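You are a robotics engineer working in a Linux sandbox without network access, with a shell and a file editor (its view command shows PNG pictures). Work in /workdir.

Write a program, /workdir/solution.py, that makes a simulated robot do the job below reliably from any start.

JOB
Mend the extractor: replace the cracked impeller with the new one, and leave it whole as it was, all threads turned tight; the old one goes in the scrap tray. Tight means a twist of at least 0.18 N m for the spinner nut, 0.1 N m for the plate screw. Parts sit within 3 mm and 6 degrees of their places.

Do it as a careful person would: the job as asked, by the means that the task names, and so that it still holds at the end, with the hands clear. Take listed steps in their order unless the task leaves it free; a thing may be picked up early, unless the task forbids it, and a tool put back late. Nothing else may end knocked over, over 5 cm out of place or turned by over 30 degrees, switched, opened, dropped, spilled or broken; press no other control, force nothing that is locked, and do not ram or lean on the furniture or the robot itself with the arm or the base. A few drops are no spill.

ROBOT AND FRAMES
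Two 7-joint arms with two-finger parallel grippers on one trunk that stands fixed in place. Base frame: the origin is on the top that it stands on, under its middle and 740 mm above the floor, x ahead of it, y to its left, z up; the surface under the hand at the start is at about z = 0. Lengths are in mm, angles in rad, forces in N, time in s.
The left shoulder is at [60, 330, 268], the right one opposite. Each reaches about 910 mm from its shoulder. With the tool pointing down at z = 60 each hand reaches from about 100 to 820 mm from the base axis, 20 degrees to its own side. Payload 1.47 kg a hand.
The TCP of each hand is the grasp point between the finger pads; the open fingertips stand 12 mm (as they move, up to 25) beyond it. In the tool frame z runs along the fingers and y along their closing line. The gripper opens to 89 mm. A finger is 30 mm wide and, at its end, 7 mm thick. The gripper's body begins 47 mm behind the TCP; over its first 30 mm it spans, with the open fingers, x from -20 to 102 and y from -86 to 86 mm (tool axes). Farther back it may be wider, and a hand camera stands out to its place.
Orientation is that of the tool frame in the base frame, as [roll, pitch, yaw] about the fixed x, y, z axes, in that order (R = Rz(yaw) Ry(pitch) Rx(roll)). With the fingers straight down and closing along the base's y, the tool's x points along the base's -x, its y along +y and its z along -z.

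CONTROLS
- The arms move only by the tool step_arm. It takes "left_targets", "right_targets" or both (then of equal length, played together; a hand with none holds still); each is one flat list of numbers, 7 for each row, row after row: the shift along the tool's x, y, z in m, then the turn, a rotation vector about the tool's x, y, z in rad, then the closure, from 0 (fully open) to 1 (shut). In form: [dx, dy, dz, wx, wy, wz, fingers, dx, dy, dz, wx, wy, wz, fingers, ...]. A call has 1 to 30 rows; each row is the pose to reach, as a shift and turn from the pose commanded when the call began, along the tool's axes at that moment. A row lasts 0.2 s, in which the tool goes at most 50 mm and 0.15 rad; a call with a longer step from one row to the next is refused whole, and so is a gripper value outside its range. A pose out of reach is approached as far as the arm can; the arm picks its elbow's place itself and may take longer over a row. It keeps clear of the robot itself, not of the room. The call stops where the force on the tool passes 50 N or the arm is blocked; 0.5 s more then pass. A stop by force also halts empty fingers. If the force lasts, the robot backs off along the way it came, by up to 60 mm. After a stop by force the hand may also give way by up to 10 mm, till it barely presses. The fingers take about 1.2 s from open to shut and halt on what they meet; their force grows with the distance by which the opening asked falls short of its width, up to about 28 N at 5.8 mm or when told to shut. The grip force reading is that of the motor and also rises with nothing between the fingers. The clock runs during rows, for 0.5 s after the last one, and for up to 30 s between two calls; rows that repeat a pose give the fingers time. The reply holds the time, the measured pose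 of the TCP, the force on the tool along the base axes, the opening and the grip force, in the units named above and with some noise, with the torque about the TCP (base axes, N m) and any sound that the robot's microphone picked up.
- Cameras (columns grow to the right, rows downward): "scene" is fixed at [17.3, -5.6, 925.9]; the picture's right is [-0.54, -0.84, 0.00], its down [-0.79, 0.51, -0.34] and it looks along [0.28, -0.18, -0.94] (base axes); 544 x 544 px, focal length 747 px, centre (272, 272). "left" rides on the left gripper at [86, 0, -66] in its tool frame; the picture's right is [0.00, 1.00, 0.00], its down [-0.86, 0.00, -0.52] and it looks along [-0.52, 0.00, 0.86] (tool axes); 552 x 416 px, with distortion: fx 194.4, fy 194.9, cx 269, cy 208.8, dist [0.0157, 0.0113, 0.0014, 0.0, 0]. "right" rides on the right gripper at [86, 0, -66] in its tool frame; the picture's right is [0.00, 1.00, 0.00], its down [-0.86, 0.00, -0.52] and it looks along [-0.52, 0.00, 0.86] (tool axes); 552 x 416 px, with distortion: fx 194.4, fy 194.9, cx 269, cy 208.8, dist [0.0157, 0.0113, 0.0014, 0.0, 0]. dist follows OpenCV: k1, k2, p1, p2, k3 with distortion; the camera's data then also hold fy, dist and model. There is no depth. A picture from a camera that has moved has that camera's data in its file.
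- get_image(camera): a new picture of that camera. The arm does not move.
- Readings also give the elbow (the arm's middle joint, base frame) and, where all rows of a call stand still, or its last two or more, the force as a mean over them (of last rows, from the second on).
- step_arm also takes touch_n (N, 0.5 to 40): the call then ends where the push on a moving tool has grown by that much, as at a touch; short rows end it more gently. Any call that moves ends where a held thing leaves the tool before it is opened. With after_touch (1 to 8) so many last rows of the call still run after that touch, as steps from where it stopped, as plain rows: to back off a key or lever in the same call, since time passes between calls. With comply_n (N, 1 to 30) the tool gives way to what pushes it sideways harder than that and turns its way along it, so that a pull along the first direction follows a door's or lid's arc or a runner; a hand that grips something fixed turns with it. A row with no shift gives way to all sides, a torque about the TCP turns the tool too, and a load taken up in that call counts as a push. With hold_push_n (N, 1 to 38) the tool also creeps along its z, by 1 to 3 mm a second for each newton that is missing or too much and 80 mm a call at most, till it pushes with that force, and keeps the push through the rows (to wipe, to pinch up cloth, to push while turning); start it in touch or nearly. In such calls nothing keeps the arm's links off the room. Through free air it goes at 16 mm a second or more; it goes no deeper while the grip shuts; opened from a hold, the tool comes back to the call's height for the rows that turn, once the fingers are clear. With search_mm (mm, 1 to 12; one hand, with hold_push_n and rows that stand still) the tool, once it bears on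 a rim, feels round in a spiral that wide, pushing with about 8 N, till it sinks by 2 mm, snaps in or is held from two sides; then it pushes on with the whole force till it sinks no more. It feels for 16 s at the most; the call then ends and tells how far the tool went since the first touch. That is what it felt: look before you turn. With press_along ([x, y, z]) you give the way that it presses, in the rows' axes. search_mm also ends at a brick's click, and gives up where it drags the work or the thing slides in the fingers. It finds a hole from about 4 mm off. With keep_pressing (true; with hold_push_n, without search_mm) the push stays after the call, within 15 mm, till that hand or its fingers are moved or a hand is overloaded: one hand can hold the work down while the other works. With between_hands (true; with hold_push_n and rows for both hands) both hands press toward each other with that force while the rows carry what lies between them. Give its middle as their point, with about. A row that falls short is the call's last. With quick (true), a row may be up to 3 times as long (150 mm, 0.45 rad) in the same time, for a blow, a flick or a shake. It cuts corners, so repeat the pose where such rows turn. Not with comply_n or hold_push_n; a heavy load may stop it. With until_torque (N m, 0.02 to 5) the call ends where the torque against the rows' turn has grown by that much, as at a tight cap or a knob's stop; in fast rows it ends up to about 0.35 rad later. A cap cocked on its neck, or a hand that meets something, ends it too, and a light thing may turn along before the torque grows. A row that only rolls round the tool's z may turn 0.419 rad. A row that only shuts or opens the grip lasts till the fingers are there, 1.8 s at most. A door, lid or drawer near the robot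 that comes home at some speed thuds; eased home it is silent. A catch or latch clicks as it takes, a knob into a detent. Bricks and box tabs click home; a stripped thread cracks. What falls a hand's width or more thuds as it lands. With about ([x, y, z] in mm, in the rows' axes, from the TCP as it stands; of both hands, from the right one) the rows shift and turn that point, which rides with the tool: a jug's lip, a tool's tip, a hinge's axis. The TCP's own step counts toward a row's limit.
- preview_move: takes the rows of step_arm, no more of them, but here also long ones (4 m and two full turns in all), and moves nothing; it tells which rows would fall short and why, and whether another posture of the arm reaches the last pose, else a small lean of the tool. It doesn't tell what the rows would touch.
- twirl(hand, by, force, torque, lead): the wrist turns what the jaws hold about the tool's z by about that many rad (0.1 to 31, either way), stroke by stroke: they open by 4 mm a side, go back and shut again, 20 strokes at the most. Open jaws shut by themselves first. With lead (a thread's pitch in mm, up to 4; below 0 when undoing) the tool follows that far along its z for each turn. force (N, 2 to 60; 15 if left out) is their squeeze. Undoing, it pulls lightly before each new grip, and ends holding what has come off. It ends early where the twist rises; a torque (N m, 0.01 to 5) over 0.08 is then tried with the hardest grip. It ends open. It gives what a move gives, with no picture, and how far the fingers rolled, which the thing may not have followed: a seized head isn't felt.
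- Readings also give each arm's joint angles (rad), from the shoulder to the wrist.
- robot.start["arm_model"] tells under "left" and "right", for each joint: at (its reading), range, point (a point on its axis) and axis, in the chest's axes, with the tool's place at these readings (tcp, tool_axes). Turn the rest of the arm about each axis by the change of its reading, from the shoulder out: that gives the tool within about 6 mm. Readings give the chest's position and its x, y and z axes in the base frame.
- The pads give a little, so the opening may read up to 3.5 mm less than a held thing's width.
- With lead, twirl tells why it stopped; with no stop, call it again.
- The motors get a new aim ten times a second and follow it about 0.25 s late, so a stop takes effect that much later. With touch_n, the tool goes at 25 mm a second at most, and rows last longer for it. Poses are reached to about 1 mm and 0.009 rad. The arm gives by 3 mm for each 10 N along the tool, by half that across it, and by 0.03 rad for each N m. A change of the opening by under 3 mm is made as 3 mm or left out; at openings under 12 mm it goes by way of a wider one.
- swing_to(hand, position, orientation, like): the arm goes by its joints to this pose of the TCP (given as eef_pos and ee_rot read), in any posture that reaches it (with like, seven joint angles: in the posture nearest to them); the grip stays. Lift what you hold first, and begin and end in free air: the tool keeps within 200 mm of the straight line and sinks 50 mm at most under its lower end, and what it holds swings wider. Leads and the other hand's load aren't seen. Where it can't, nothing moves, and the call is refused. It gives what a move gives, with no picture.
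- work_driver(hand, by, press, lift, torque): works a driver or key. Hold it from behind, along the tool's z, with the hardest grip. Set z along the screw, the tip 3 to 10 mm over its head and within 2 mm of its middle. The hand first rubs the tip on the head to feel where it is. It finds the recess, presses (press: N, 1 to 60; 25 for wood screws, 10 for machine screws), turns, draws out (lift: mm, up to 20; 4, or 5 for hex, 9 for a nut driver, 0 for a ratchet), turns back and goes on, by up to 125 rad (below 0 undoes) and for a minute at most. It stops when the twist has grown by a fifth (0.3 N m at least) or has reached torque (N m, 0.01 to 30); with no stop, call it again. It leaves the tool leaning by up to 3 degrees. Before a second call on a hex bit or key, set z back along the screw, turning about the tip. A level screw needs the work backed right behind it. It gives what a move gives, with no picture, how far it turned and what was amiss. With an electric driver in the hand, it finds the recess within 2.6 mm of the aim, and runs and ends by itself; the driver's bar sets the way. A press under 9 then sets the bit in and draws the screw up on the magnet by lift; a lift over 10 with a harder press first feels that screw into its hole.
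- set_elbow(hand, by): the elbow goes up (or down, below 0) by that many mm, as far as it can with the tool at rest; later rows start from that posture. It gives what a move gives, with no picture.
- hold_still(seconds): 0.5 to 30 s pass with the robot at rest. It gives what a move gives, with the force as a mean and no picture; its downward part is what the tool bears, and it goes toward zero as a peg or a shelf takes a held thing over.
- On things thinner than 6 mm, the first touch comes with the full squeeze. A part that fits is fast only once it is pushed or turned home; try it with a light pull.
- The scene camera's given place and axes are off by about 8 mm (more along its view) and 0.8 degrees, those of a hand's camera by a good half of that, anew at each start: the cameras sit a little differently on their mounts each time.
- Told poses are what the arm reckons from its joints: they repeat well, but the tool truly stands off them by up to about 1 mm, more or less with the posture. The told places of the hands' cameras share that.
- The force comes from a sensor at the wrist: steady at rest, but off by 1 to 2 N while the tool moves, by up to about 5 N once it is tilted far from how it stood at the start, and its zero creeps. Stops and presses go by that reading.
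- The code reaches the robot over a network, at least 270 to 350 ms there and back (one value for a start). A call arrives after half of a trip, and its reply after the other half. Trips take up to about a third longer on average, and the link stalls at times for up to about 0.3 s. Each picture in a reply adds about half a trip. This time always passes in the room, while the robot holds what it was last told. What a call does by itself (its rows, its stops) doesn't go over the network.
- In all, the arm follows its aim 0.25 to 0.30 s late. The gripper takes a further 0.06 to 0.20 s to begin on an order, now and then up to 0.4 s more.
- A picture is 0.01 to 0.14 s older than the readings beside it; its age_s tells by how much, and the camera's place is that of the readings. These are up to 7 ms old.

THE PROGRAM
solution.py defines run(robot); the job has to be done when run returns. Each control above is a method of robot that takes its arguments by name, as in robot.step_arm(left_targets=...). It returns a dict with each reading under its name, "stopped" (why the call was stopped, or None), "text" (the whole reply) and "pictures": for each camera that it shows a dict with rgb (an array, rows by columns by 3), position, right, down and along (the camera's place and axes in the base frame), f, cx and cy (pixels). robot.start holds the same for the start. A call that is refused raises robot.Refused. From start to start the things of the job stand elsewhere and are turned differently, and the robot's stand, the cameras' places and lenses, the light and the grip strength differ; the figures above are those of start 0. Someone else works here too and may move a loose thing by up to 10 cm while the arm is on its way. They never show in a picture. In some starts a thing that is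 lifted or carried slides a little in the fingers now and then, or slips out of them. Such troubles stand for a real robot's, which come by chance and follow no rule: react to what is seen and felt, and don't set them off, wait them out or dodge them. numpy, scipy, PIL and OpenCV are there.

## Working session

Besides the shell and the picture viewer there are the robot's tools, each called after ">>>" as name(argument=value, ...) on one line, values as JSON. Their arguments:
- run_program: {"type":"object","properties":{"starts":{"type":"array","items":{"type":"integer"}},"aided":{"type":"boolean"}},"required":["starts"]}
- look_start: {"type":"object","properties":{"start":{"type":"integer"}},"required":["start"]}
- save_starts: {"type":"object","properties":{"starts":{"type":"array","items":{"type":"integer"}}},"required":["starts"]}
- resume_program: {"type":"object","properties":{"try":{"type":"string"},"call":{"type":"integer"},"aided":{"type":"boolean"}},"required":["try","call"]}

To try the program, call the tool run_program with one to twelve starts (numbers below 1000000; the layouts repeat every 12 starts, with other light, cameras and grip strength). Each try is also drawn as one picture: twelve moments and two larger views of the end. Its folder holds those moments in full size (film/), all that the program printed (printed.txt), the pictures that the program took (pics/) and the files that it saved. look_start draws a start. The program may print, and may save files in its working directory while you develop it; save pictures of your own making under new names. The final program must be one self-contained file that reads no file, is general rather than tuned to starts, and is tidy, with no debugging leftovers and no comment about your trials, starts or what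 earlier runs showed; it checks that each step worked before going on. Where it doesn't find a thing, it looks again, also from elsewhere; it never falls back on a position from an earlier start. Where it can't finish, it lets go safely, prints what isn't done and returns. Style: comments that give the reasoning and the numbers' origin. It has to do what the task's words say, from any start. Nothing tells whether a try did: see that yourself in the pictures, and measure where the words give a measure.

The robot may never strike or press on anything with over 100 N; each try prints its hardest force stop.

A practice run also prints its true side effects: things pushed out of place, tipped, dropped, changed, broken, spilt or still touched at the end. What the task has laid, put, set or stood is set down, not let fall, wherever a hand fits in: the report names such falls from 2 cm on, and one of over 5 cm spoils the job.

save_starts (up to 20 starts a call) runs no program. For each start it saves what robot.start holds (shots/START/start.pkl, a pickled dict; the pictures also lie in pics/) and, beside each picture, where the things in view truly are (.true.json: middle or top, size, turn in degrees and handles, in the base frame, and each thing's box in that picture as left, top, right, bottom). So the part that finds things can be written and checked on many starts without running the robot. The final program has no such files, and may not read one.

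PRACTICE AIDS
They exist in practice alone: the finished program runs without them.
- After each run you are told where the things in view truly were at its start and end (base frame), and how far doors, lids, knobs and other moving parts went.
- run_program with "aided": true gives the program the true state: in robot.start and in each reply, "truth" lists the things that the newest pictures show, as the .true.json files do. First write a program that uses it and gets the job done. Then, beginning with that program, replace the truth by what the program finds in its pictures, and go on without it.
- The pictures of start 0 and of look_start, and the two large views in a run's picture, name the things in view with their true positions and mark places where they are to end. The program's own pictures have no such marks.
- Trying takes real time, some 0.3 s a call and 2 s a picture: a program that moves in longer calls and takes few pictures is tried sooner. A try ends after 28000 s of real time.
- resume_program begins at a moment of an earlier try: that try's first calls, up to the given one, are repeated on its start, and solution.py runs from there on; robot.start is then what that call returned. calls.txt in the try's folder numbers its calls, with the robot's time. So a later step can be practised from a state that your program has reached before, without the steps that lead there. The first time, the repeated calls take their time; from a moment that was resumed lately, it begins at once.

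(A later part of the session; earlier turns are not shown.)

```bash
cd /workdir; sed -n 292,412p src/g_job.py
```

```text
                    return True
        return False

    def take_driver(self):
        """Draws the driver from its stand. If it slides in the fingers, it goes straight back for a new grip."""
        arm = self.fetch(self.driver, self.driver_choices)
        start, width = arm.aim, arm.width
        self.driver_turn = start[3] - self.stand.pose[3]
        self.lift(arm, POST_TOP + 15)
        try:
            self.check_load(arm)
            if abs(arm.width - width) > 0.5 or arm.load_pose()[2] < POST_TOP + 7:
                raise Trouble("the driver slid in the fingers")
        except Trouble:
            if arm.width > self.driver.grip_width / 2:
                arm.move(start, 5, touch_n=10)
                if arm.pose[2] < start[2] + 40:  # the tip is well inside the bore
                    self.release(arm)
            raise
        return arm

    def gauge_driver(self, arm, mark, at, beside):
        """Stands the driver's tip beside a mark, and measures both in one picture; returns the mark's pose.

        The touch gives the tip's height, which the camera can hardly tell from its place.
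        """
        self.check_load(arm)
        arm.move(arm.carrying(at_height(beside, beside[2] + 14)))
        self.lower(arm, at_height(beside, beside[2] - 6))
        arm.wait(4, hold_push_n=5)
        view, stands = arm.look(), arm.load_pose()
        arm.rise(16, 6)
        whole = Part("driver", 17, 205, QUARTER, self.driver.edges + TIP)
        tip, share = fit([view], whole, at_height(stands, beside[2]), np.array([4, 2, 0, 0.02, 0.04, 0.005]), 5)
        found, seen = fit([view], mark, at, np.array([1, 1, 1, 0, 0, 0]), 4)
        if abs(stands[2] - beside[2]) > 8 or min(share, seen) < AGREE:
            raise Trouble(f"the driver's tip and the {mark.name} are not where they should be")
        arm.held = compose(inverse(view.tool), tip)
        return found

    def stow_driver(self, arm):
        def bore():
            at = self.driver.at
            return pose(at, at[2], arm.unwound(at, at[3] + self.driver_turn + aside))

        for _ in range(3):
            for aside in (0, 0.3, -0.3):
                if self.bring(arm, bore(), POST_TOP + 15):
                    break
            else:
                raise Trouble("there is no way back to the stand")
            self.locate(arm, self.stand)
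            if self.over(arm, bore(), POST_TOP + 15):
                break
        mouth = at_height(bore(), POST_TOP)
        mouth[:2] = self.gauge_driver(arm, BORE_MOUTH, mouth, compose(mouth, pose((0, 10), 0, 0)))[:2]
        self.seat(arm, at_height(mouth, POST_TOP - 15), POST_TOP + 4)
        # The bore is long and close, so it takes some force to set a leaning driver upright.
        for radius in (0, 2, 4):
            if radius:
                self.wiggle(arm, radius, force=6)
            if self.lower(arm, at_height(mouth, self.driver.home), 10) < 6:
                return self.release(arm)
        raise Trouble("the driver sticks in its stand")

    def turn_screws(self, undo):
        todo = [k for k in (0, 1) if (self.turns[k] < SCREW_TURNS or self.caught[k] if undo else not self.tight[k])]
        if todo:
            arm = self.take_driver()
            for k in todo:
                if not any(self.turn_screw(arm, k, undo) for _ in range(5)):
                    raise Trouble("a plate screw doesn't " + ("come out" if undo else "go tight"))
            self.stow_driver(arm)

    def aim_driver(self, arm, k, undo):
        """Sets the driver's tip over a screw; returns the screw's axis and the yaws at which a stroke starts and ends."""
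        def spot(aside=0.0):
            return place(self.housing.pose, (SCREWS[k][0], SCREWS[k][1] + aside, 0))

        for _ in range(3):
            start, end = self.begin_strokes(arm, spot(), (SCREW_IN, CARRY), undo)
            self.locate(arm, self.housing)
            if self.over(arm, spot(), CARRY):
                break
        aside = 18 * np.sign(np.sin(self.housing.pose[3] - start) + 1e-9)  # the shaft mustn't hide the screw
        axis = self.gauge_driver(arm, SCREW_HEAD, pose(spot(), self.levels[k], 0), pose(spot(aside), PLATE_TOP, start))
        if np.linalg.norm(arm.held[:3]) > self.driver.grip_height + 17:  # the fingers are then on its cap
            raise Trouble("the driver has slid too far down the fingers")
        arm.align(arm.carrying(pose(axis, SCREW_OUT + SCREW_RECESS + 3, start)))
        return axis, start, end

    def enter_recess(self, arm, axis, level, undo):
        arm.tare()
        self.lower(arm, pose(axis, level, 0))
        arm.wait(2, hold_push_n=7)
        # A twist to and fro would make a free screw catch its thread and jam.
        free = level > SCREW_OUT - 1.5
        if arm.load_pose()[2] > level + 1.5 and not (free and undo):
            self.wiggle(arm, 1.0, 0 if free else 0.2, 4)

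    def leave_recess(self, arm, axis, level):
        """Slowly, lest the tip take a free screw along."""
        arm.move(arm.carrying(pose(axis, max(arm.load_pose()[2], level) + SCREW_RECESS + 3, arm.load_yaw)), 2)

    def turn_screw(self, arm, k, undo):
        """Turns a screw free or tight; gives up where the tip's height shows that it left the recess or slid.

        Strokes of whole quarter turns keep the cross in line with its recess.
        """
        caught, self.caught[k] = self.caught[k], False
        axis, start, end = self.aim_driver(arm, k, undo)
        if caught:  # a screw that has only just caught its thread jams, but runs true once it is further in
            arm.roll(min(start + np.pi, end), 0.4)
            self.enter_recess(arm, axis, self.levels[k], False)
            arm.roll(start, 0.2, hold_push_n=7, until_torque=0.15)
            self.turns[k] = SCREW_TURNS - 1.2
            self.leave_recess(arm, axis, self.levels[k])
            arm.roll(start, 0.4)
        turn, done = (end - start) / (2 * np.pi), False
        for stroke in range(int((SCREW_TURNS + 2.5) / abs(turn))):
            level = self.levels[k]
```

```bash
cd /workdir; cat src/f_hands.py src/e_arm.py
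```

```text
# ---------------------------------------------------------------------------------- handling

HOVER = 66.0  # over a grip: the fingertips then clear even the driver's cap
CARRY = 78.0  # a load's underside on its way: over the housing's rim and every loose part
AGREE = 0.5   # share of a part's edge points that must agree for it to count as seen
SURE = 0.7    # and for one picture to prove that it has moved: two sides of four fit in a wrong place too
HANDY = 330.0  # from its own base, where a hand has the most room to turn


def best_first(ways):
    """Sorts (merit, ...) tuples and drops the merits."""
    return [way[1:] for way in sorted(ways, key=lambda way: -way[0])]


class Hands:
    """Finding, fetching, carrying and placing the parts, with whichever arm has the room."""

    def __init__(self, robot):
        left, right = self.arms = Arm(robot, "left"), Arm(robot, "right")
        left.other, right.other = right, left
        parts = make_parts()
        self.housing, self.grille, self.plate, self.nut, self.old, self.new, self.tray, self.stand, self.driver = parts
        self.room = Room(self.arms, parts)
        self.closed = self.nut_on = True
        self.fallen = None  # (arm, part, where it was missed) until that part is found again

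    # ------------------------------------------------------------------------------ moving

    def travel(self, arm, goal, opening=None, then=(), alone=True):
        """Takes the hand to goal, if there is a clear way and the poses after it are in reach too."""
        if alone:
            self.retire(arm.other)
        other = arm.other.aim, arm.other.width
        for way in islice(self.room.routes(arm, arm.aim, goal, max(arm.width, opening or 0), other), 8):
            if arm.reaches([*way[1:], *then]):
                arm.opening = arm.opening if opening is None else opening
                # Each corner is held for a row, for the arm follows late and would cut it.
                legs = [[*line(a, b, 25 if arm.load else 40, 0.14), b] for a, b in zip(way, way[1:]) if np.any(a != b)]
                arm.play(sum(legs, []) + [goal])
                return True
        return False

    def retire(self, arm):
        if np.linalg.norm(arm.aim[:3] - arm.rest[:3]) > 10 and not self.travel(arm, arm.rest, alone=False):
            raise Trouble(f"the {arm.name} hand has no way back to its rest")

    # ------------------------------------------------------------------------------ looking

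    def look(self, arm):
        view = arm.look()
        if arm.load:
            view.hide(arm.load, arm.load_pose())
        return view

    def outlooks(self, arm, *spots):
        """Pictures from where the hand is, then of the spots from higher up, other sides and the other hand."""
        yield self.look(arm)
        for arm in [arm] if arm.load else [arm, arm.other]:
            for turn, spot in product((0.7, -0.7, 2.0, -2.0), spots):
                yaw = arm.azimuth(spot) + turn  # the camera looks back, from 190 ahead of the TCP to 280 behind
                goals = [pose(spot[:2] + ahead * heading(yaw), 300, yaw) for ahead in (60, 140, -40, -120)]
                if any(self.room.clearance(arm, goal, OPEN)[0] > 10 and self.travel(arm, goal) for goal in goals):
                    yield self.look(arm)

    def locate(self, arm, part):
        """Measures where the part, or what it sits in, now is; someone may have moved it by 100 mm."""
        if part.pose is None:
            return self.locate(arm, part.host)
        shape = self.grille if part is self.housing and self.closed else part
        last, views = at_height(part.pose, part.pose[2] + (shape.home if shape is not part else 0)), []
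        for view in self.outlooks(arm, last):
            views.append(view)
            guess, _ = search(views, shape, last[2], last, 130 * min(len(views), 4) ** 0.5)
            guess[3] = last[3] + (wrap(guess[3] - last[3], shape.period) if shape.period else 0)
            found, share = max((fit(views, shape, start) for start in (last, guess)), key=lambda result: result[1])
            if share > (AGREE if len(views) > 1 or np.linalg.norm((found - last)[:2]) < 4 else SURE):
                part.pose = at_height(found, part.pose[2])
                return None
        raise Trouble(f"the {part.name} is not to be seen")

    def fastened(self, part):
        return part is self.grille and self.closed or part is self.nut and self.nut_on

    def find_fallen(self, arm, part, missed):
        """Looks for a part that slipped out on its way: it may be back in its place, on the table or on the fan."""
        part.pose = None
        home, way = part.at, missed - arm.taken_at
        if part is self.driver:  # the next grip shows whether it slid back down its bore
            if np.hypot(*(missed - home)[:2]) > 5:
                raise Trouble("the driver has fallen over")
            return
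        part.pose = pose(missed, 0, missed[3])
        spots, views = [missed, arm.taken_at] if np.hypot(*way[:2]) > 100 else [missed], []
        for view in self.outlooks(arm, *spots):
            for other in (self.grille, self.plate, self.nut, self.old, self.new):
                if other.aside and other is not part:
                    view.hide(other, other.pose)
            views.append(view)
            if len(views) <= len(spots):  # it takes two pictures to tell the height
                continue
            half = np.abs(way[:2]) / 2 + 90 + 20 * len(views)
            guesses = [search(views, part, z, missed - way / 2, half)[0] for z in (0, home[2], SHAFT_TOP, RIM)]
            found, share = max((fit(views, part, guess, FALLEN) for guess in guesses), key=lambda result: result[1])
            seated, seated_share = fit(views, part, home)
            back = seated_share > max(share - 0.1, AGREE) and np.linalg.norm((seated - home)[:3]) < 4
            if back and (self.fastened(part) or part not in (self.grille, self.nut)):
                part.pose = None
                return
            if share > AGREE:
                found[3] = missed[3] + (wrap(found[3] - missed[3], part.period) if part.period else 0)
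                part.pose = pose(found, 0, found[3]) if found[2] < 6 else found
                return
        raise Trouble(f"the {part.name} fell and is not to be seen")

    def check_load(self, arm, exact=True):
        """Measures how the load lies in the fingers, where it may have slid. Only an exact job needs to see it."""
        part, view = arm.load, arm.look()
        grip = pose((0, 0), part.grip_height, -arm.held[3])

        def merit(result):  # of two fits that are about as good, the one that moved less
            moved = compose(result[0], grip) - compose(compose(view.tool, arm.held), grip)
            return result[1] - 0.02 * min(np.linalg.norm(moved[:3]), 6) - np.hypot(*moved[4:])

        # A slide down the fingers looks much like one toward the camera, so it is the last thing tried.
        for slides in ([(0, 0), (-6, 0), (6, 0)], [(x, z) for x in (0, -6, 6) for z in (0, 6, -6, -12, -18)]):
            guesses = [compose(view.tool, arm.held + [x, 0, z, 0, 0, 0]) for x, z in slides]
            found, share = max((fit([view], part, guess, play, 10, about=grip) for guess in guesses
                                for play in (part.play * [1, 1, 1, 1, 0, 0], part.play)), key=merit)
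            if share > AGREE:
                break
        if abs(arm.width - part.grip_width) > 4 or exact and share < 0.4:
            raise Trouble(f"the {part.name} is not in the hand as it should be")
        if share >= 0.4:
            arm.held = compose(inverse(view.tool), found)

    # ------------------------------------------------------------------------------ gripping

    def grips(self, arm, part, at, lean=0.0):
        """Tool poses that grip the part at that pose, the room that each has, and how handy each is."""
        height = at[2] + part.grip_height + 12 * abs(lean)  # a leaning fingertip dips with its corner
        yaws = arm.unwound(at, at[3] + part.grip_turns)
        tools = np.array([pose(at, height, yaw, lean * heading(yaw)) for yaw in yaws])
        room = np.min([self.room.clearance(arm, tools + [0, 0, up, 0, 0, 0], part.opening, [at, part.at])
                       for up in (0, 90)], 0)
        strain = 4 * np.abs(yaws - arm.azimuth(at)) + np.abs(arm.radius(at) - HANDY) / 40
        return tools, room, np.minimum(room, 30) - strain

    def choices(self, part, end=None, leans=(0.0, 0.12, 0.22)):
        """Ways (arm, tool pose) to grip the part that will also do at the pose end(arm), the best first.

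        Near its own base an arm has room only if the hand leans away from it.
        """
        for lean in leans:
            found = []
            for arm in self.arms:
                tools, room, merit = self.grips(arm, part, part.at, lean)
                if end:  # a round part may be turned at will on its way
                    _, end_room, end_merit = self.grips(arm, part, end(arm), lean)
                    room = np.minimum(room, end_room if part.period else end_room.max())
                    merit = merit + (end_merit if part.period else end_merit.max())
                at_work = np.linalg.norm(arm.aim[:3] - arm.rest[:3]) > 10
                found += [(m + 5 * at_work, arm, tool) for m, r, tool in zip(merit, room, tools) if r > 5]
            yield from best_first(found)[:8]

    def fetch(self, part, choices):
        """Grips the part in the first of choices() that can be reached; returns the arm."""
        for _ in range(4):
            before = part.at
            for arm, tool in islice(choices(), 24):
                if self.travel(arm, at_height(tool, tool[2] + HOVER), part.opening, [tool]):
                    break
            else:
                raise Trouble(f"no hand can reach the {part.name}")
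            grip = compose(inverse(before), tool)
            self.locate(arm, part)
            tool = compose(part.at, grip)
            tool[3] = arm.aim[3] + wrap(tool[3] - arm.aim[3])
            hover = at_height(tool, tool[2] + HOVER)
            if np.linalg.norm(hover[:3] - arm.aim[:3]) > 12 or abs(hover[3] - arm.aim[3]) > 0.15:
                continue  # it isn't where it was: choose and look again
            arm.align(hover)
            if not arm.rise(-HOVER, 5, touch_n=5):
                arm.grip(0)
                if abs(arm.width - part.grip_width) < 3:
                    at = part.at
                    if part is self.driver or not part.period:  # these count their yaw from the hand's
                        at[3] = tool[3]
                    arm.load, arm.held, arm.taken_at = part, compose(inverse(tool), at), at
                    arm.held[3] = wrap(arm.held[3])
                    return arm
                arm.grip(part.opening)
            arm.move(hover, 10)
        raise Trouble(f"the fingers don't get hold of the {part.name}")

    def lift(self, arm, to=CARRY):
        """Lifts the load, the first 24 mm gently. What is held back is set down again and let go."""
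        part, start = arm.load, arm.aim
        if arm.rise(24, 2.5, touch_n=7):
            arm.move(start, 2.5)
            if not part.aside:
                self.closed |= part is self.grille
                self.nut_on |= part is self.nut
            self.release(arm, 0 if part.aside else None)
            raise Stuck(f"the {part.name} doesn't come free")
        part.pose = None
        arm.rise(max(to - arm.load_pose()[2], 1), 12)

    # ------------------------------------------------------------------------------ placing

    def bring(self, arm, at, height=CARRY):
        """Carries the load to that height over the pose."""
        return self.travel(arm, arm.carrying(at_height(at, height)), then=[arm.carrying(at)])

    def bring_handily(self, arm, at):
        """Carries the load over the pose, with a yaw that suits the arm; returns that pose, or None."""
        if arm.load.period:
            yaws = [arm.unwound(at, at[3] - arm.held[3]) + arm.held[3]]
        else:
            tools, _, merit = self.grips(arm, arm.load, at, -arm.held[4])
            yaws = tools[np.argsort(-merit)[:5], 3]
        return next((goal for goal in (pose(at, at[2], yaw) for yaw in yaws) if self.bring(arm, goal)), None)

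    def over(self, arm, at, height):
        """Whether the load hangs at that height over the pose, which a new look may have moved."""
        return np.linalg.norm(arm.load_pose()[:3] - [at[0], at[1], height]) < 12

    def lower(self, arm, at, force=3.0, step=4.0):
        """Lowers the load till it bears on something; returns how far it then is over that pose."""
        arm.rise(at[2] - 4 - arm.load_pose()[2], step, touch_n=force)
        return arm.load_pose()[2] - at[2]

    def wiggle(self, arm, radius, twist=0.0, force=3.0):
        """Presses lightly and goes once round a small circle, so that the load finds its way in."""
        angles = np.linspace(0, 2 * np.pi, 17)
        steps = np.zeros((17, 6))
        steps[:, :2], steps[:, 3] = heading(angles).T, twist * np.sin(3 * angles)
        circle = arm.carrying(compose(arm.aim, arm.held) + radius * steps)
        arm.play(polyline([arm.aim, *circle, arm.aim], turn=0.14), hold_push_n=force)

    def settle(self, arm, at, slack=2.5):
        """Lowers the load into a close fit; where it hangs on the rim, it is wiggled in."""
        twist = 0.014 if arm.load in (self.plate, self.grille) else 0  # 1 mm at their edges
        for radius in (1.0, 1.5, 2.2, 3.0):
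            if self.lower(arm, at) < slack:
                return
            self.wiggle(arm, radius, twist)
        if self.lower(arm, at) > slack:
            raise Trouble(f"the {arm.load.name} doesn't go into its place")

    def seat(self, arm, at, above, slack=2.5):
        arm.align(arm.carrying(at_height(at, above)))
        self.settle(arm, at, slack)

    def release(self, arm, loose_at=None):
        """Lets go; a part that isn't in its place keeps its pose, at the height loose_at."""
        part, at = arm.load, arm.load_pose()
        part.pose = None if loose_at is None else pose(at, loose_at, at[3])
        arm.load = None
        arm.grip(part.opening)
        arm.rise(HOVER, 15)

    def can_park(self, arm, part):
        """Whether the arm has some choice of spots for the part."""
        return len(list(islice(self.room.free_spots(arm, part, arm.rest, -part.grip_turns[0]), 6))) == 6

    def park(self, arm, near=None):
        """Sets the load down on a free spot of the table."""
        part = arm.load
        for at in islice(self.room.free_spots(arm, part, arm.aim if near is None else near, arm.held[3]), 0, 60, 4):
            if self.room.table_room(at[None]) and self.bring(arm, at):
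                self.check_load(arm, exact=False)
                arm.move(arm.carrying(at_height(at, 50)), 15)
                if self.lower(arm, at) < SCREW_HANG + 3:
                    return self.release(arm, 0)
                arm.move(arm.carrying(at_height(at, CARRY)), 15)
                self.room.table &= np.linalg.norm(MAP - at[:3], axis=-1) > part.half[0]  # something lies there
        raise Trouble(f"there is no free spot for the {part.name}")


# ---------------------------------------------------------------------------------- the arms

class Arm:
    """One arm: turns absolute poses into the relative rows of step_arm and keeps the readings.

    aim is the pose last commanded; load is the part in the fingers, held its pose in the hand, and
    taken_at where it was gripped.
    """

    def __init__(self, robot, name):
        self.robot, self.name, self.reply = robot, name, robot.start
        model = robot.start["arm_model"][name]
        self.shoulder = np.add(robot.start["chest position"], model["point"][0])
        self.side = np.sign(self.shoulder[1])
        self.rest = pose((310, 330 * self.side), 470, -0.45 * self.side)  # the other wrist passes under it
        # Which way round the wrist is wound shows only in the last joint's reading.
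        wound = self.azimuth(self.read("eef_pos")) - model["axis"][0][2] * self.read("joint angles")[6]
        self.aim = pose((0, 0), 0, wound)
        self.aim = self.pose
        self.opening = OPEN
        self.mount, self.idle = np.zeros(6), 0.0
        self.load = self.held = self.taken_at = self.other = None

    def read(self, key):
        return np.array(self.reply[f"{self.name}_{key}"], float)

    @property
    def pose(self):
        axes = Rotation.from_euler("xyz", self.read("ee_rot")).as_matrix() @ FLIP
        return pose_of(self.read("eef_pos"), axes, self.aim[3])

    @property
    def width(self):
        return float(self.read("grip_width"))

    @property
    def push(self):
        """The force with which the tool bears down; below 0 it pulls."""
        return float(self.read("ft_force")[2])

    def azimuth(self, point):
        return np.arctan2(point[1] - self.shoulder[1], point[0] - self.shoulder[0])

    def radius(self, point):
        return np.hypot(point[0] - self.shoulder[0], point[1] - self.shoulder[1])

    def unwound(self, point, yaw):
        """Of the yaws a full turn apart, the one that twists the wrist least at that point."""
        return self.azimuth(point) + wrap(yaw - self.azimuth(point))

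    def carrying(self, poses):
        """The tool poses that put the load at these poses."""
        grip = inverse(self.held)
        return np.reshape([compose(p, grip) for p in np.atleast_2d(poses)], np.shape(poses))

    def load_pose(self):
        return compose(self.pose, self.held)

    @property
    def load_yaw(self):
        return compose(self.aim, self.held)[3]

    def rows(self, poses):
        start = frame(self.aim) @ FLIP
        shifts = (poses[:, :3] - self.aim[:3]) @ start / 1000
        turns = Rotation.from_matrix(start.T @ frame(poses) @ FLIP).as_rotvec()
        # A rotation vector flips at half a turn; the rows must run on through it.
        flipped = turns[:, 2] * (poses[:, 3] - self.aim[3]) > 1
        turns[flipped] *= 1 - 2 * np.pi / np.linalg.norm(turns[flipped], axis=1, keepdims=True)
        return {self.name + "_targets": np.c_[shifts, turns, np.full(len(poses), 1 - self.opening / OPEN)].ravel().tolist()}

    def reaches(self, way):
        """Whether the arm can go from its aim along these corners."""
        for count in (30, 12):
            poses = polyline([self.aim, *way], 40, 0.5)
            poses = poses[np.unique(np.linspace(0, len(poses) - 1, count).round().astype(int))]
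            try:
                return "would fall short" not in self.robot.preview_move(**self.rows(poses))["text"]
            except self.robot.Refused:
                pass
        return False

    def play(self, poses, **options):
        """Goes through the poses; tells whether a touch or twist that was asked for ended it."""
        poses = np.array(poses, ndmin=2)
        for batch in np.array_split(poses, np.ceil(len(poses) / 30)):
            path = [self.aim, *batch]
            if "hold_push_n" in options:
                options["press_along"] = (-frame(self.aim)[2] @ FLIP).tolist()
            self.reply = self.robot.step_arm(**self.rows(batch), **options)
            stopped, self.aim = self.reply["stopped"], batch[-1].copy()
            if stopped or "out of reach" in self.reply["text"]:
                # After a touch the commanded pose lies on the path; after other stops it is the measured one.
                path = polyline(path, 0.5)
                off = path - self.pose
                self.aim = path[np.argmin(np.linalg.norm(off[:, :3], axis=1) + 20 * np.abs(wrap(off[:, 3])))]
                if not stopped or "row's line" not in stopped:
                    self.aim = self.pose
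                if not stopped or "asked" not in stopped:
                    raise Trouble(f"{self.name} hand: {stopped or 'a pose was out of reach'}")
                return True
            if "hold_push_n" in options:  # the push stays, and the arm gives by 0.3 mm for each N
                poses[:, 2] += self.pose[2] - 0.3 * self.push - self.aim[2]
                self.aim = batch[-1].copy()
            elif np.linalg.norm(self.read("ft_force")) < 2:
                self.aim += 0.25 * (self.pose - self.aim)  # wears off what earlier stops left unknown
        return False

    def move(self, goal, step=30.0, **options):
        return self.play(line(self.aim, goal, step), **options)

    def rise(self, by, step=20.0, **options):
        return self.move(at_height(self.aim, self.aim[2] + by), step, **options)

    def wait(self, rows=3, **options):
        self.play([self.aim] * rows, **options)

    def align(self, goal):
        """Comes down to a pose in free air, and once more where the joints' play left the load off it."""
        point, aim = (0, 0, 0) if self.load is None else self.held[:3], goal
        for _ in range(3):
            self.play([*line(self.aim, at_height(aim, aim[2] + 3), 15), aim, aim])
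            miss = place(goal, point) - place(self.pose, point)
            if np.hypot(*miss[:2]) < 0.5:
                break
            aim = self.aim + 0.8 * np.r_[miss, goal[3] - self.pose[3], 0, 0]

    def grip(self, opening):
        if opening != self.opening:
            self.opening = opening
            self.play(self.aim)

    def roll(self, yaw, step, climb=0.0, rest=1, **options):
        """Turns the load to this yaw about the vertical through it, step rad a row at most, and rests for some rows.

        Nothing else changes on the way, or until_torque would take a side load for a twist.
        """
        start = compose(self.aim, self.held)
        axis = pose(start, start[2], 0)
        tool = compose(inverse(axis), self.aim)
        rows = [compose(turn, tool) for turn in line(axis, pose(axis, axis[2] + climb, yaw - start[3]), turn=step)]
        try:
            return self.play(rows + rows[-1:] * rest, **options)
        except self.robot.Refused:  # only a tool that rolls about its own z may take steps over 0.15 rad
            if step <= 0.14:
                raise
            return self.roll(yaw, 0.14, climb, rest, **options)

    def look(self):
        return View(self.robot.get_image(camera=self.name)["pictures"][self.name], self.pose, self.width, self.mount)

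    @property
    def twist(self):
        """The torque on the tool about the vertical since the last tare."""
        return self.read("moment")[2] - self.idle

    def tare(self):
        self.idle += self.twist
```

```bash
cd /workdir; cat src/a_geo.py src/c_parts.py; sed -n 1,200p src/b_see.py
```

```text
"""Mends the extractor fan: grille, plate screws, plate, spinner nut and cracked impeller come
off, the new impeller goes on, and everything goes back in the reverse order.

Lengths are in mm, angles in rad, forces in N, torques in N m.
A tool pose is [x, y, z, yaw, lean x, lean y]: the fingers point down, the hand's camera stands
toward the azimuth yaw, and the wrist is then tipped toward (lean x, lean y) by that vector's
length. A thing's pose is [x, y, z, yaw] of the middle of its underside.
"""
from itertools import islice, product

import cv2
import numpy as np
from scipy import ndimage
from scipy.optimize import least_squares
from scipy.spatial import cKDTree
from scipy.spatial.distance import cdist
from scipy.spatial.transform import Rotation

QUARTER = np.pi / 2
OPEN = 89.0
FLIP = np.diag([1.0, -1.0, -1.0])  # from a pose's axes (z up) to the tool's (z along the fingers)


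class Trouble(Exception):
    """A step did not work."""


class Stuck(Trouble):
    """A part that should be free is held fast."""


# ---------------------------------------------------------------------------------- geometry

def wrap(angle, period=2 * np.pi):
    return (angle + period / 2) % period - period / 2


def heading(angle):
    return np.array([np.cos(angle), np.sin(angle)])


def pose(xy, z, yaw, lean=(0.0, 0.0)):
    return np.array([xy[0], xy[1], z, yaw, lean[0], lean[1]], float)


def at_height(p, z):
    p = np.array(p, float)
    p[..., 2] = z
    return p


def tipping(lean):
    """Rotations that tip the vertical toward each lean vector."""
    flat = np.reshape(lean, (-1, 2))
    turns = Rotation.from_rotvec(np.c_[-flat[:, 1], flat[:, 0], np.zeros(len(flat))])
    return turns.as_matrix().reshape(np.shape(lean)[:-1] + (3, 3))


def frame(p):
    """The axes of one pose or many, as columns, with z up."""
    c, s = np.cos(p[..., 3]), np.sin(p[..., 3])
    o = np.zeros_like(c)
    return tipping(p[..., 4:6]) @ np.stack([c, -s, o, s, c, o, o, o, o + 1], -1).reshape(c.shape + (3, 3))


def pose_of(position, axes, near_yaw):
    """The pose with these axes; of the yaws a full turn apart, the one nearest near_yaw."""
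    lean = axes[:2, 2] / np.sinc(np.arccos(np.clip(axes[2, 2], -1, 1)) / np.pi)
    x = tipping(lean).T @ axes[:, 0]
    return pose(position, position[2], near_yaw + wrap(np.arctan2(x[1], x[0]) - near_yaw), lean)


def place(p, points):
    """Points given in the axes of pose p, in the base frame."""
    return p[:3] + np.asarray(points, float) @ frame(p).T


def compose(a, b):
    """Pose b, given in the axes of pose a, in the base frame."""
    return pose_of(place(a, b[:3]), frame(a) @ frame(b), a[3] + b[3])


def inverse(p):
    return pose_of(-p[:3] @ frame(p), frame(p).T, -p[3])


def line(a, b, step=30.0, turn=0.13):
    """Poses from a (left out) to b, at most step mm and turn rad apart."""
    d = b - a
    n = max(1, np.linalg.norm(d[:3]) / step, np.linalg.norm(d[3:]) / turn)
    n = int(np.ceil(n - 1e-9))
    return a + d * np.arange(1, n + 1)[:, None] / n


def polyline(points, step=30.0, turn=0.13):
    return np.vstack([line(a, b, step, turn) for a, b in zip(points[:-1], points[1:])])


# Measures of the extractor and its driver, taken from close pictures and by touch.
PLATE_TOP, SHAFT_TOP, RIM, SPOUT_TOP, POST_TOP, TRAY_FLOOR = 56.0, 54.0, 62.0, 52.0, 85.0, 4.0
SPOUT = (22.0, 97.0, 35.0, 17.0, SPOUT_TOP)  # on the housing's +y side
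SCREWS = ((61.2, 0.0), (-61.2, 0.0))
SCREW_IN, SCREW_OUT = 57.0, 63.0  # height of the driver's tip in a screw that is tight or free
SCREW_RECESS, SCREW_PITCH = 3.0, 1.0
SCREW_HANG = 10.0  # how far a free screw hangs below the plate: it meets its boss as the plate meets the rim
SCREWS_LAND = 58.0  # the plate's height at which its screws land on their threads
PLATE_DIPPED = 56.5  # a little lower, where a screw that missed its hole leans but can't yet fall
SCREW_TURNS = 6.55  # the thread's six turns, and half a turn to be sure
NUT_PITCH, NUT_TURNS = 1.25, 6.4
BORE = (-33.0, 27.5)  # the driver's place in its stand


def make_parts():
    louvres = [Edge(square(half, 15.8), "white", 6.0) for half in (63.05, 51.7, 40.3, 29.1)]
    # The driver's edges are those of its red cap and collar, on the flat (+x) that faces the camera.
    handle = [Edge(mirrored([(15.6, y, 189.4) for y in (5.5, 7, 8.5)], (1, 0, 0)), "red"),
              Edge(mirrored([(10.3, y, 125.2) for y in (1, 3, 5)], (-1, 0, 0)), "red"),
              Edge(mirrored([(9.0, y, 103.0) for y in (1, 2.5, 4)], (1, 0, 0)), "red"),
              Edge(mirrored([(x, 14.8, 197.0) for x in (2, 5, 8)], (0, 1, 0)), "red"),
              Edge(mirrored([(3.0, 11.9, z) for z in (108, 112)], (0, 1, 0)), "red")]
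    rings = [[Edge(ring(39.75, 34), channel, 8.5, foot=ring(39.75, 32.7))] for channel in ("white", "green")]
    parts = housing, grille, plate, nut, old, new, _, stand, driver = [
        Part("housing", 80, RIM, QUARTER, [Edge(square(78, 59.7, 20), "white", 4.0)], extra=[SPOUT]),
        Part("grille", 80, 32, QUARTER, louvres + [Edge(square(21, 31, 6), "white")], (43, 42, 62), 57.7),
        Part("plate", 75.5, 15, QUARTER, [Edge(square(75.5, 2.7, 20), "blue", foot=square(75.5, 0, 20))],
             (20.5, 82, OPEN), 52.0),
        Part("nut", 14, 20, 0, [Edge(ring(11.8, 15.5), "red", foot=ring(13.3, 0))], (30, 27.6, 44), 42.0),
        Part("old impeller", 44, 34, 0, rings[0], (38, 23.3, 38), 12.0),
        Part("new impeller", 44, 34, 0, rings[1], (38, 23.3, 38), 12.0),
        Part("tray", (75, 65), 30, np.pi, [Edge(square((75, 65), 30), "red", foot=square((72, 62), 0))]),
        Part("stand", (55, 47.5), 32, np.pi, [Edge(square((55, 47.5), 12), "wood", foot=square((55, 47.5), 0))],
             extra=[(*BORE, 18, 18, POST_TOP)]),
        Part("driver", 17, 205, QUARTER, handle, (172, 31.7, 55), 12.0),
    ]
    for part in (grille, plate, nut, old, new):
        part.host = housing
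    driver.host, driver.seat[:2] = stand, BORE
    # The fingers close as nearly along the line of the screws as these allow, or a screw's pull would tilt the plate.
    plate.grip_turns = QUARTER * np.array([0.75, 1.25, 2.75, 3.25])
    old.play = new.play = np.array([4, 1, 2, 0, 0.03, 0.003])
    nut.play = np.array([4, 1, 0.5, 0, 0, 0])  # too small for a picture to tell its lean
    return parts


# Marks that are measured from close up: the end of the driver's shaft, a screw's head, the stand's bore.
TIP = [Edge(mirrored([(0.3, y, 0) for y in (0.2, 0.5, 0.8, 1.1)], (1, 0, 0)), "dark"),
       Edge(mirrored([(0, 2.7, z) for z in (6, 7.5, 9, 10.5)], (0, 1, 0)), "dark")]
SCREW_HEAD = Part("screw", 4.7, 3, 0, [Edge(ring(4.7, 2, count=16), "steel")])
BORE_MOUTH = Part("bore", 3.1, 0, 0, [Edge(ring(3.1, 0, count=16), "dark")])


# ---------------------------------------------------------------------------------- the parts

class Edge:
    """Points on a visible edge of a part, with their outward normals, in the part's axes.

    With a width it is a bright strip of that width, else a step down in the colour channel.
    Where the camera stands outside a side wall, the outline runs along the wall's foot instead.
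    """

    def __init__(self, outline, channel, width=0.0, foot=None):
        self.points, self.normals = outline
        self.channel, self.width = channel, width
        self.foot = None if foot is None else foot[0]


def square(half, z, count=12):
    t, one = np.linspace(-0.85, 0.85, count), np.ones(count)
    unit = np.vstack([np.c_[one, t], np.c_[t, one], np.c_[-one, t], np.c_[t, -one]])
    return np.c_[unit * half, np.full(4 * count, z)], np.c_[np.trunc(unit), np.zeros(4 * count)]


def ring(radius, z, centre=(0.0, 0.0), count=36):
    normals = np.c_[heading(np.arange(count) * 2 * np.pi / count).T, np.zeros(count)]
    return normals * radius + [centre[0], centre[1], z], normals


def mirrored(points, normal):
    """These points and their mirror images across the x axis, all with one normal."""
    points, normals = np.array(points, float), np.tile(np.array(normal, float), (len(points), 1))
    return np.vstack([points, points * [1, -1, 1]]), np.vstack([normals, normals * [1, -1, 1]])


class Part:
    """A thing's shape and, once it is known, its pose.

    half, height: the box around it, with more boxes (x, y, half x, half y, top) in extra;
    period: the turn after which its edges look the same (0: round);
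    grip: height of the TCP over its underside, the part's width there, and the opening to come in
    with; home: the height of its underside in the fan.
    """

    def __init__(self, name, half, height, period, edges, grip=(0, 0, 0), home=0.0, extra=()):
        self.name, self.half, self.height = name, np.broadcast_to(half, 2), height
        self.period, self.edges, self.home = period, edges, home
        self.grip_height, self.grip_width, self.opening = grip
        self.grip_turns = np.arange(0, 6.28, period or np.pi / 8)  # the hand's yaws, from the part's
        self.boxes = [(0, 0, *self.half, height), *extra]
        outline = square(self.half, 0, 8)[0] if period else ring(self.half[0], 0, count=12)[0]
        corners = [(x, y, 0) for x in (-self.half[0], self.half[0]) for y in (-self.half[1], self.half[1])]
        self.outline = np.vstack([outline, corners]) if period else outline
        self.play = np.array([5, 1, 3, 0.02, 0.06, 0.005])  # how far it may lie off in the fingers
        self.pose = None  # set only while it lies loose, out of its place in its host
        self.host, self.seat = None, pose((0, 0), home, 0)

    @property
    def at(self):
        if self.pose is not None:
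            return self.pose.copy()
        return None if self.host is None or self.host.pose is None else compose(self.host.pose, self.seat)

    @property
    def aside(self):
        return self.pose is not None and self.pose[2] < 8


# ---------------------------------------------------------------------------------- pictures

# Mixes of red, green and blue in which each part stands out from the table and its neighbours.
CHANNELS = {"white": (0.1, 0.4, 0.5), "dark": (-0.4, -0.4, -0.2), "red": (1.0, -1.0, 0.0),
            "green": (-0.6, 1.0, 0.0), "blue": (-1.0, 0.2, 0.8), "wood": (0.25, 0.75, -1.0),
            "steel": (1.0, 0.0, 0.0)}


def finger_reach(width):
    """How far the fingertips stand beyond the TCP: they swing on 52 mm links."""
    return np.sqrt(52.0 ** 2 - ((width - 20) / 2) ** 2) - 26.75


class View:
    """One picture of a hand camera. mount is that camera's shared, calibrated mounting error."""

    def __init__(self, picture, tool, width, mount):
        self.rgb = picture["rgb"].astype(np.float32)
        self.told_origin = np.array(picture["position"], float)
        self.told_axes = np.array([picture["right"], picture["down"], picture["along"]], float).T
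        self.focal = np.array([picture["f"], picture.get("fy", picture["f"])])
        self.centre = np.array([picture["cx"], picture["cy"]])
        self.dist = np.array(picture.get("dist", np.zeros(5)), float)
        self.tool, self.mount, self.planes = tool, mount, {}

        # The fingers, their links and the gripper's body (from 27 mm behind the TCP) hide the rest.
        clear = np.ones(self.rgb.shape[:2], np.uint8)
        inner, tip = width / 2 - 1, -finger_reach(width) - 1
        for side in (-1, 1):
            for outline in (((inner, tip), (inner + 9, tip), (inner, 25), (inner + 17, 25)),
                            ((inner, 8), (inner + 26, 8), (inner - 8, 45), (inner + 50, 45))):
                corners = [(x, side * y, z) for x in (-17, 17) for y, z in outline]
                pixels = self.project(place(tool, corners), np.zeros(6))
                cv2.fillConvexPoly(clear, cv2.convexHull(pixels.astype(np.int32)), 0)
        clear[int(self.project(place(tool, (0, 0, 38)), np.zeros(6))[1]):] = 0
        self.clear = cv2.erode(clear, np.ones((11, 11), np.uint8), borderValue=0)

    def hide(self, part, at):
        """Leaves out the part at that pose, and what lies behind it."""
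        points = place(at, np.vstack([part.outline, part.outline + [0, 0, part.height]]))
        hull = cv2.convexHull(self.project(points).astype(np.int32))
        cv2.fillConvexPoly(self.clear, hull, 0)
        cv2.polylines(self.clear, [hull], True, 0, 11)

    def camera(self, mount=None):
        mount = self.mount if mount is None else mount
        return (self.told_origin + self.told_axes @ mount[:3],
                self.told_axes @ Rotation.from_rotvec(mount[3:]).as_matrix())

    def project(self, points, mount=None):
        origin, axes = self.camera(mount)
        c = (np.asarray(points) - origin) @ axes
        depth = np.maximum(c[..., 2], 0.3 * np.abs(c[..., :2]).max(-1) + 1e-6)  # keeps what is behind outside
        x, y = c[..., 0] / depth, c[..., 1] / depth
        k1, k2, p1, p2, k3 = self.dist
        r2 = x * x + y * y
        gain = 1 + r2 * (k1 + r2 * (k2 + r2 * k3))
        return self.centre + self.focal * np.stack([x * gain + 2 * p1 * x * y + p2 * (r2 + 2 * x * x),
                                                    y * gain + 2 * p2 * x * y + p1 * (r2 + 2 * y * y)], -1)

    def plane(self, channel):
        if channel not in self.planes:
            self.planes[channel] = self.rgb @ np.float32(CHANNELS[channel])
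        return self.planes[channel]

    def sample(self, image, pixels):
        pixels = np.asarray(pixels, np.float32)
        flat = pixels.reshape(-1, pixels.shape[-2], 2)
        return cv2.remap(image, flat, None, cv2.INTER_LINEAR).reshape(pixels.shape[:-1] + image.shape[2:])

    def sees(self, pixels):
        return self.sample(self.clear, pixels) > 0

    def trace(self, edge, points, normals, reach):
        """Seeks the edge within reach pixels across each expected point.

        Returns the pixels found, the directions sought in, which were in view and which showed it.
        """
        pixels = self.project(points)
        along = self.project(points + np.cross(normals, [0, 0, 1])) - pixels
        along /= np.linalg.norm(along, axis=1, keepdims=True) + 1e-9
        across = along[:, ::-1] * [1, -1]
        scale = np.sum((self.project(points + normals) - pixels) * across, 1)
        across *= np.sign(scale)[:, None]
        steps = np.arange(-reach, reach + 0.1, 0.25)

        def drop(offset):
            def profile(shift):
                spots = pixels[:, None] + (steps + (offset + shift)[:, None])[..., None] * across[:, None]
                return sum(self.sample(self.plane(edge.channel), spots + a * along[:, None]) for a in (-1.5, 0, 1.5))
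            return (profile(-0.75) - profile(0.75)) / 3

        half = edge.width * np.abs(scale) / 2
        strength = np.maximum(drop(half), 0)
        if edge.width:
            strength = np.sqrt(strength * np.maximum(-drop(-half), 0))
        strength = ndimage.gaussian_filter1d(strength, 2, axis=1, mode="nearest")
        best = strength.argmax(1)
        inside = np.clip(best, 1, len(steps) - 2)
        before, peak, after = (strength[np.arange(len(points)), inside + k] for k in (-1, 0, 1))
        fine = np.clip((before - after) / (2 * (before - 2 * peak + after) - 1e-6), -1, 1)
        found = pixels + (steps[inside] + 0.25 * fine)[:, None] * across
        visible = self.sees(pixels)
        return found, across, visible, visible & (best == inside) & (peak > 5)  # 5: above the grain


def grid(centre, half, cell, z):
    """A level grid of points; rows run along y, columns along x."""
    half = np.broadcast_to(half, 2)
    x, y = (centre[k] + cell * np.arange(-(half[k] // cell), half[k] // cell + 1) for k in (0, 1))
    return np.stack(np.broadcast_arrays(x[None], y[:, None], float(z)), -1)


def stencil(edge_list, yaw, cell):
    """What the edges look like from straight above: +1 on their bright side, -1 on the dark one."""
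    band = 2.5 * cell
    size = int((max(np.linalg.norm(e.points[:, :2], axis=1).max() + e.width for e in edge_list) + band) / cell) + 1
    spots = grid((0, 0), size * cell, cell, 0) @ frame(pose((0, 0), 0, yaw))
    image = np.zeros(spots.shape[:2], np.float32)
    for edge in edge_list:
        apart, nearest = cKDTree(edge.points[:, :2]).query(spots[..., :2])
        out = np.sum((spots - edge.points[nearest]) * edge.normals[nearest], -1)
        if edge.width:
            out = np.abs(out) - edge.width / 2
        spacing = np.linalg.norm(edge.points[1] - edge.points[0])
        near = (np.abs(out) < band) & (apart < band + edge.width / 2 + spacing / 2)
        image[near] = np.clip(-2 * out[near] / cell, -1, 1)
    used = image != 0
    image[used] -= image[used].mean()
    return image / np.linalg.norm(image), used.astype(np.float32)


def search(views, part, z, centre, half):
    """The best match for a part that stands at height z, within half of centre: (pose, score).
```

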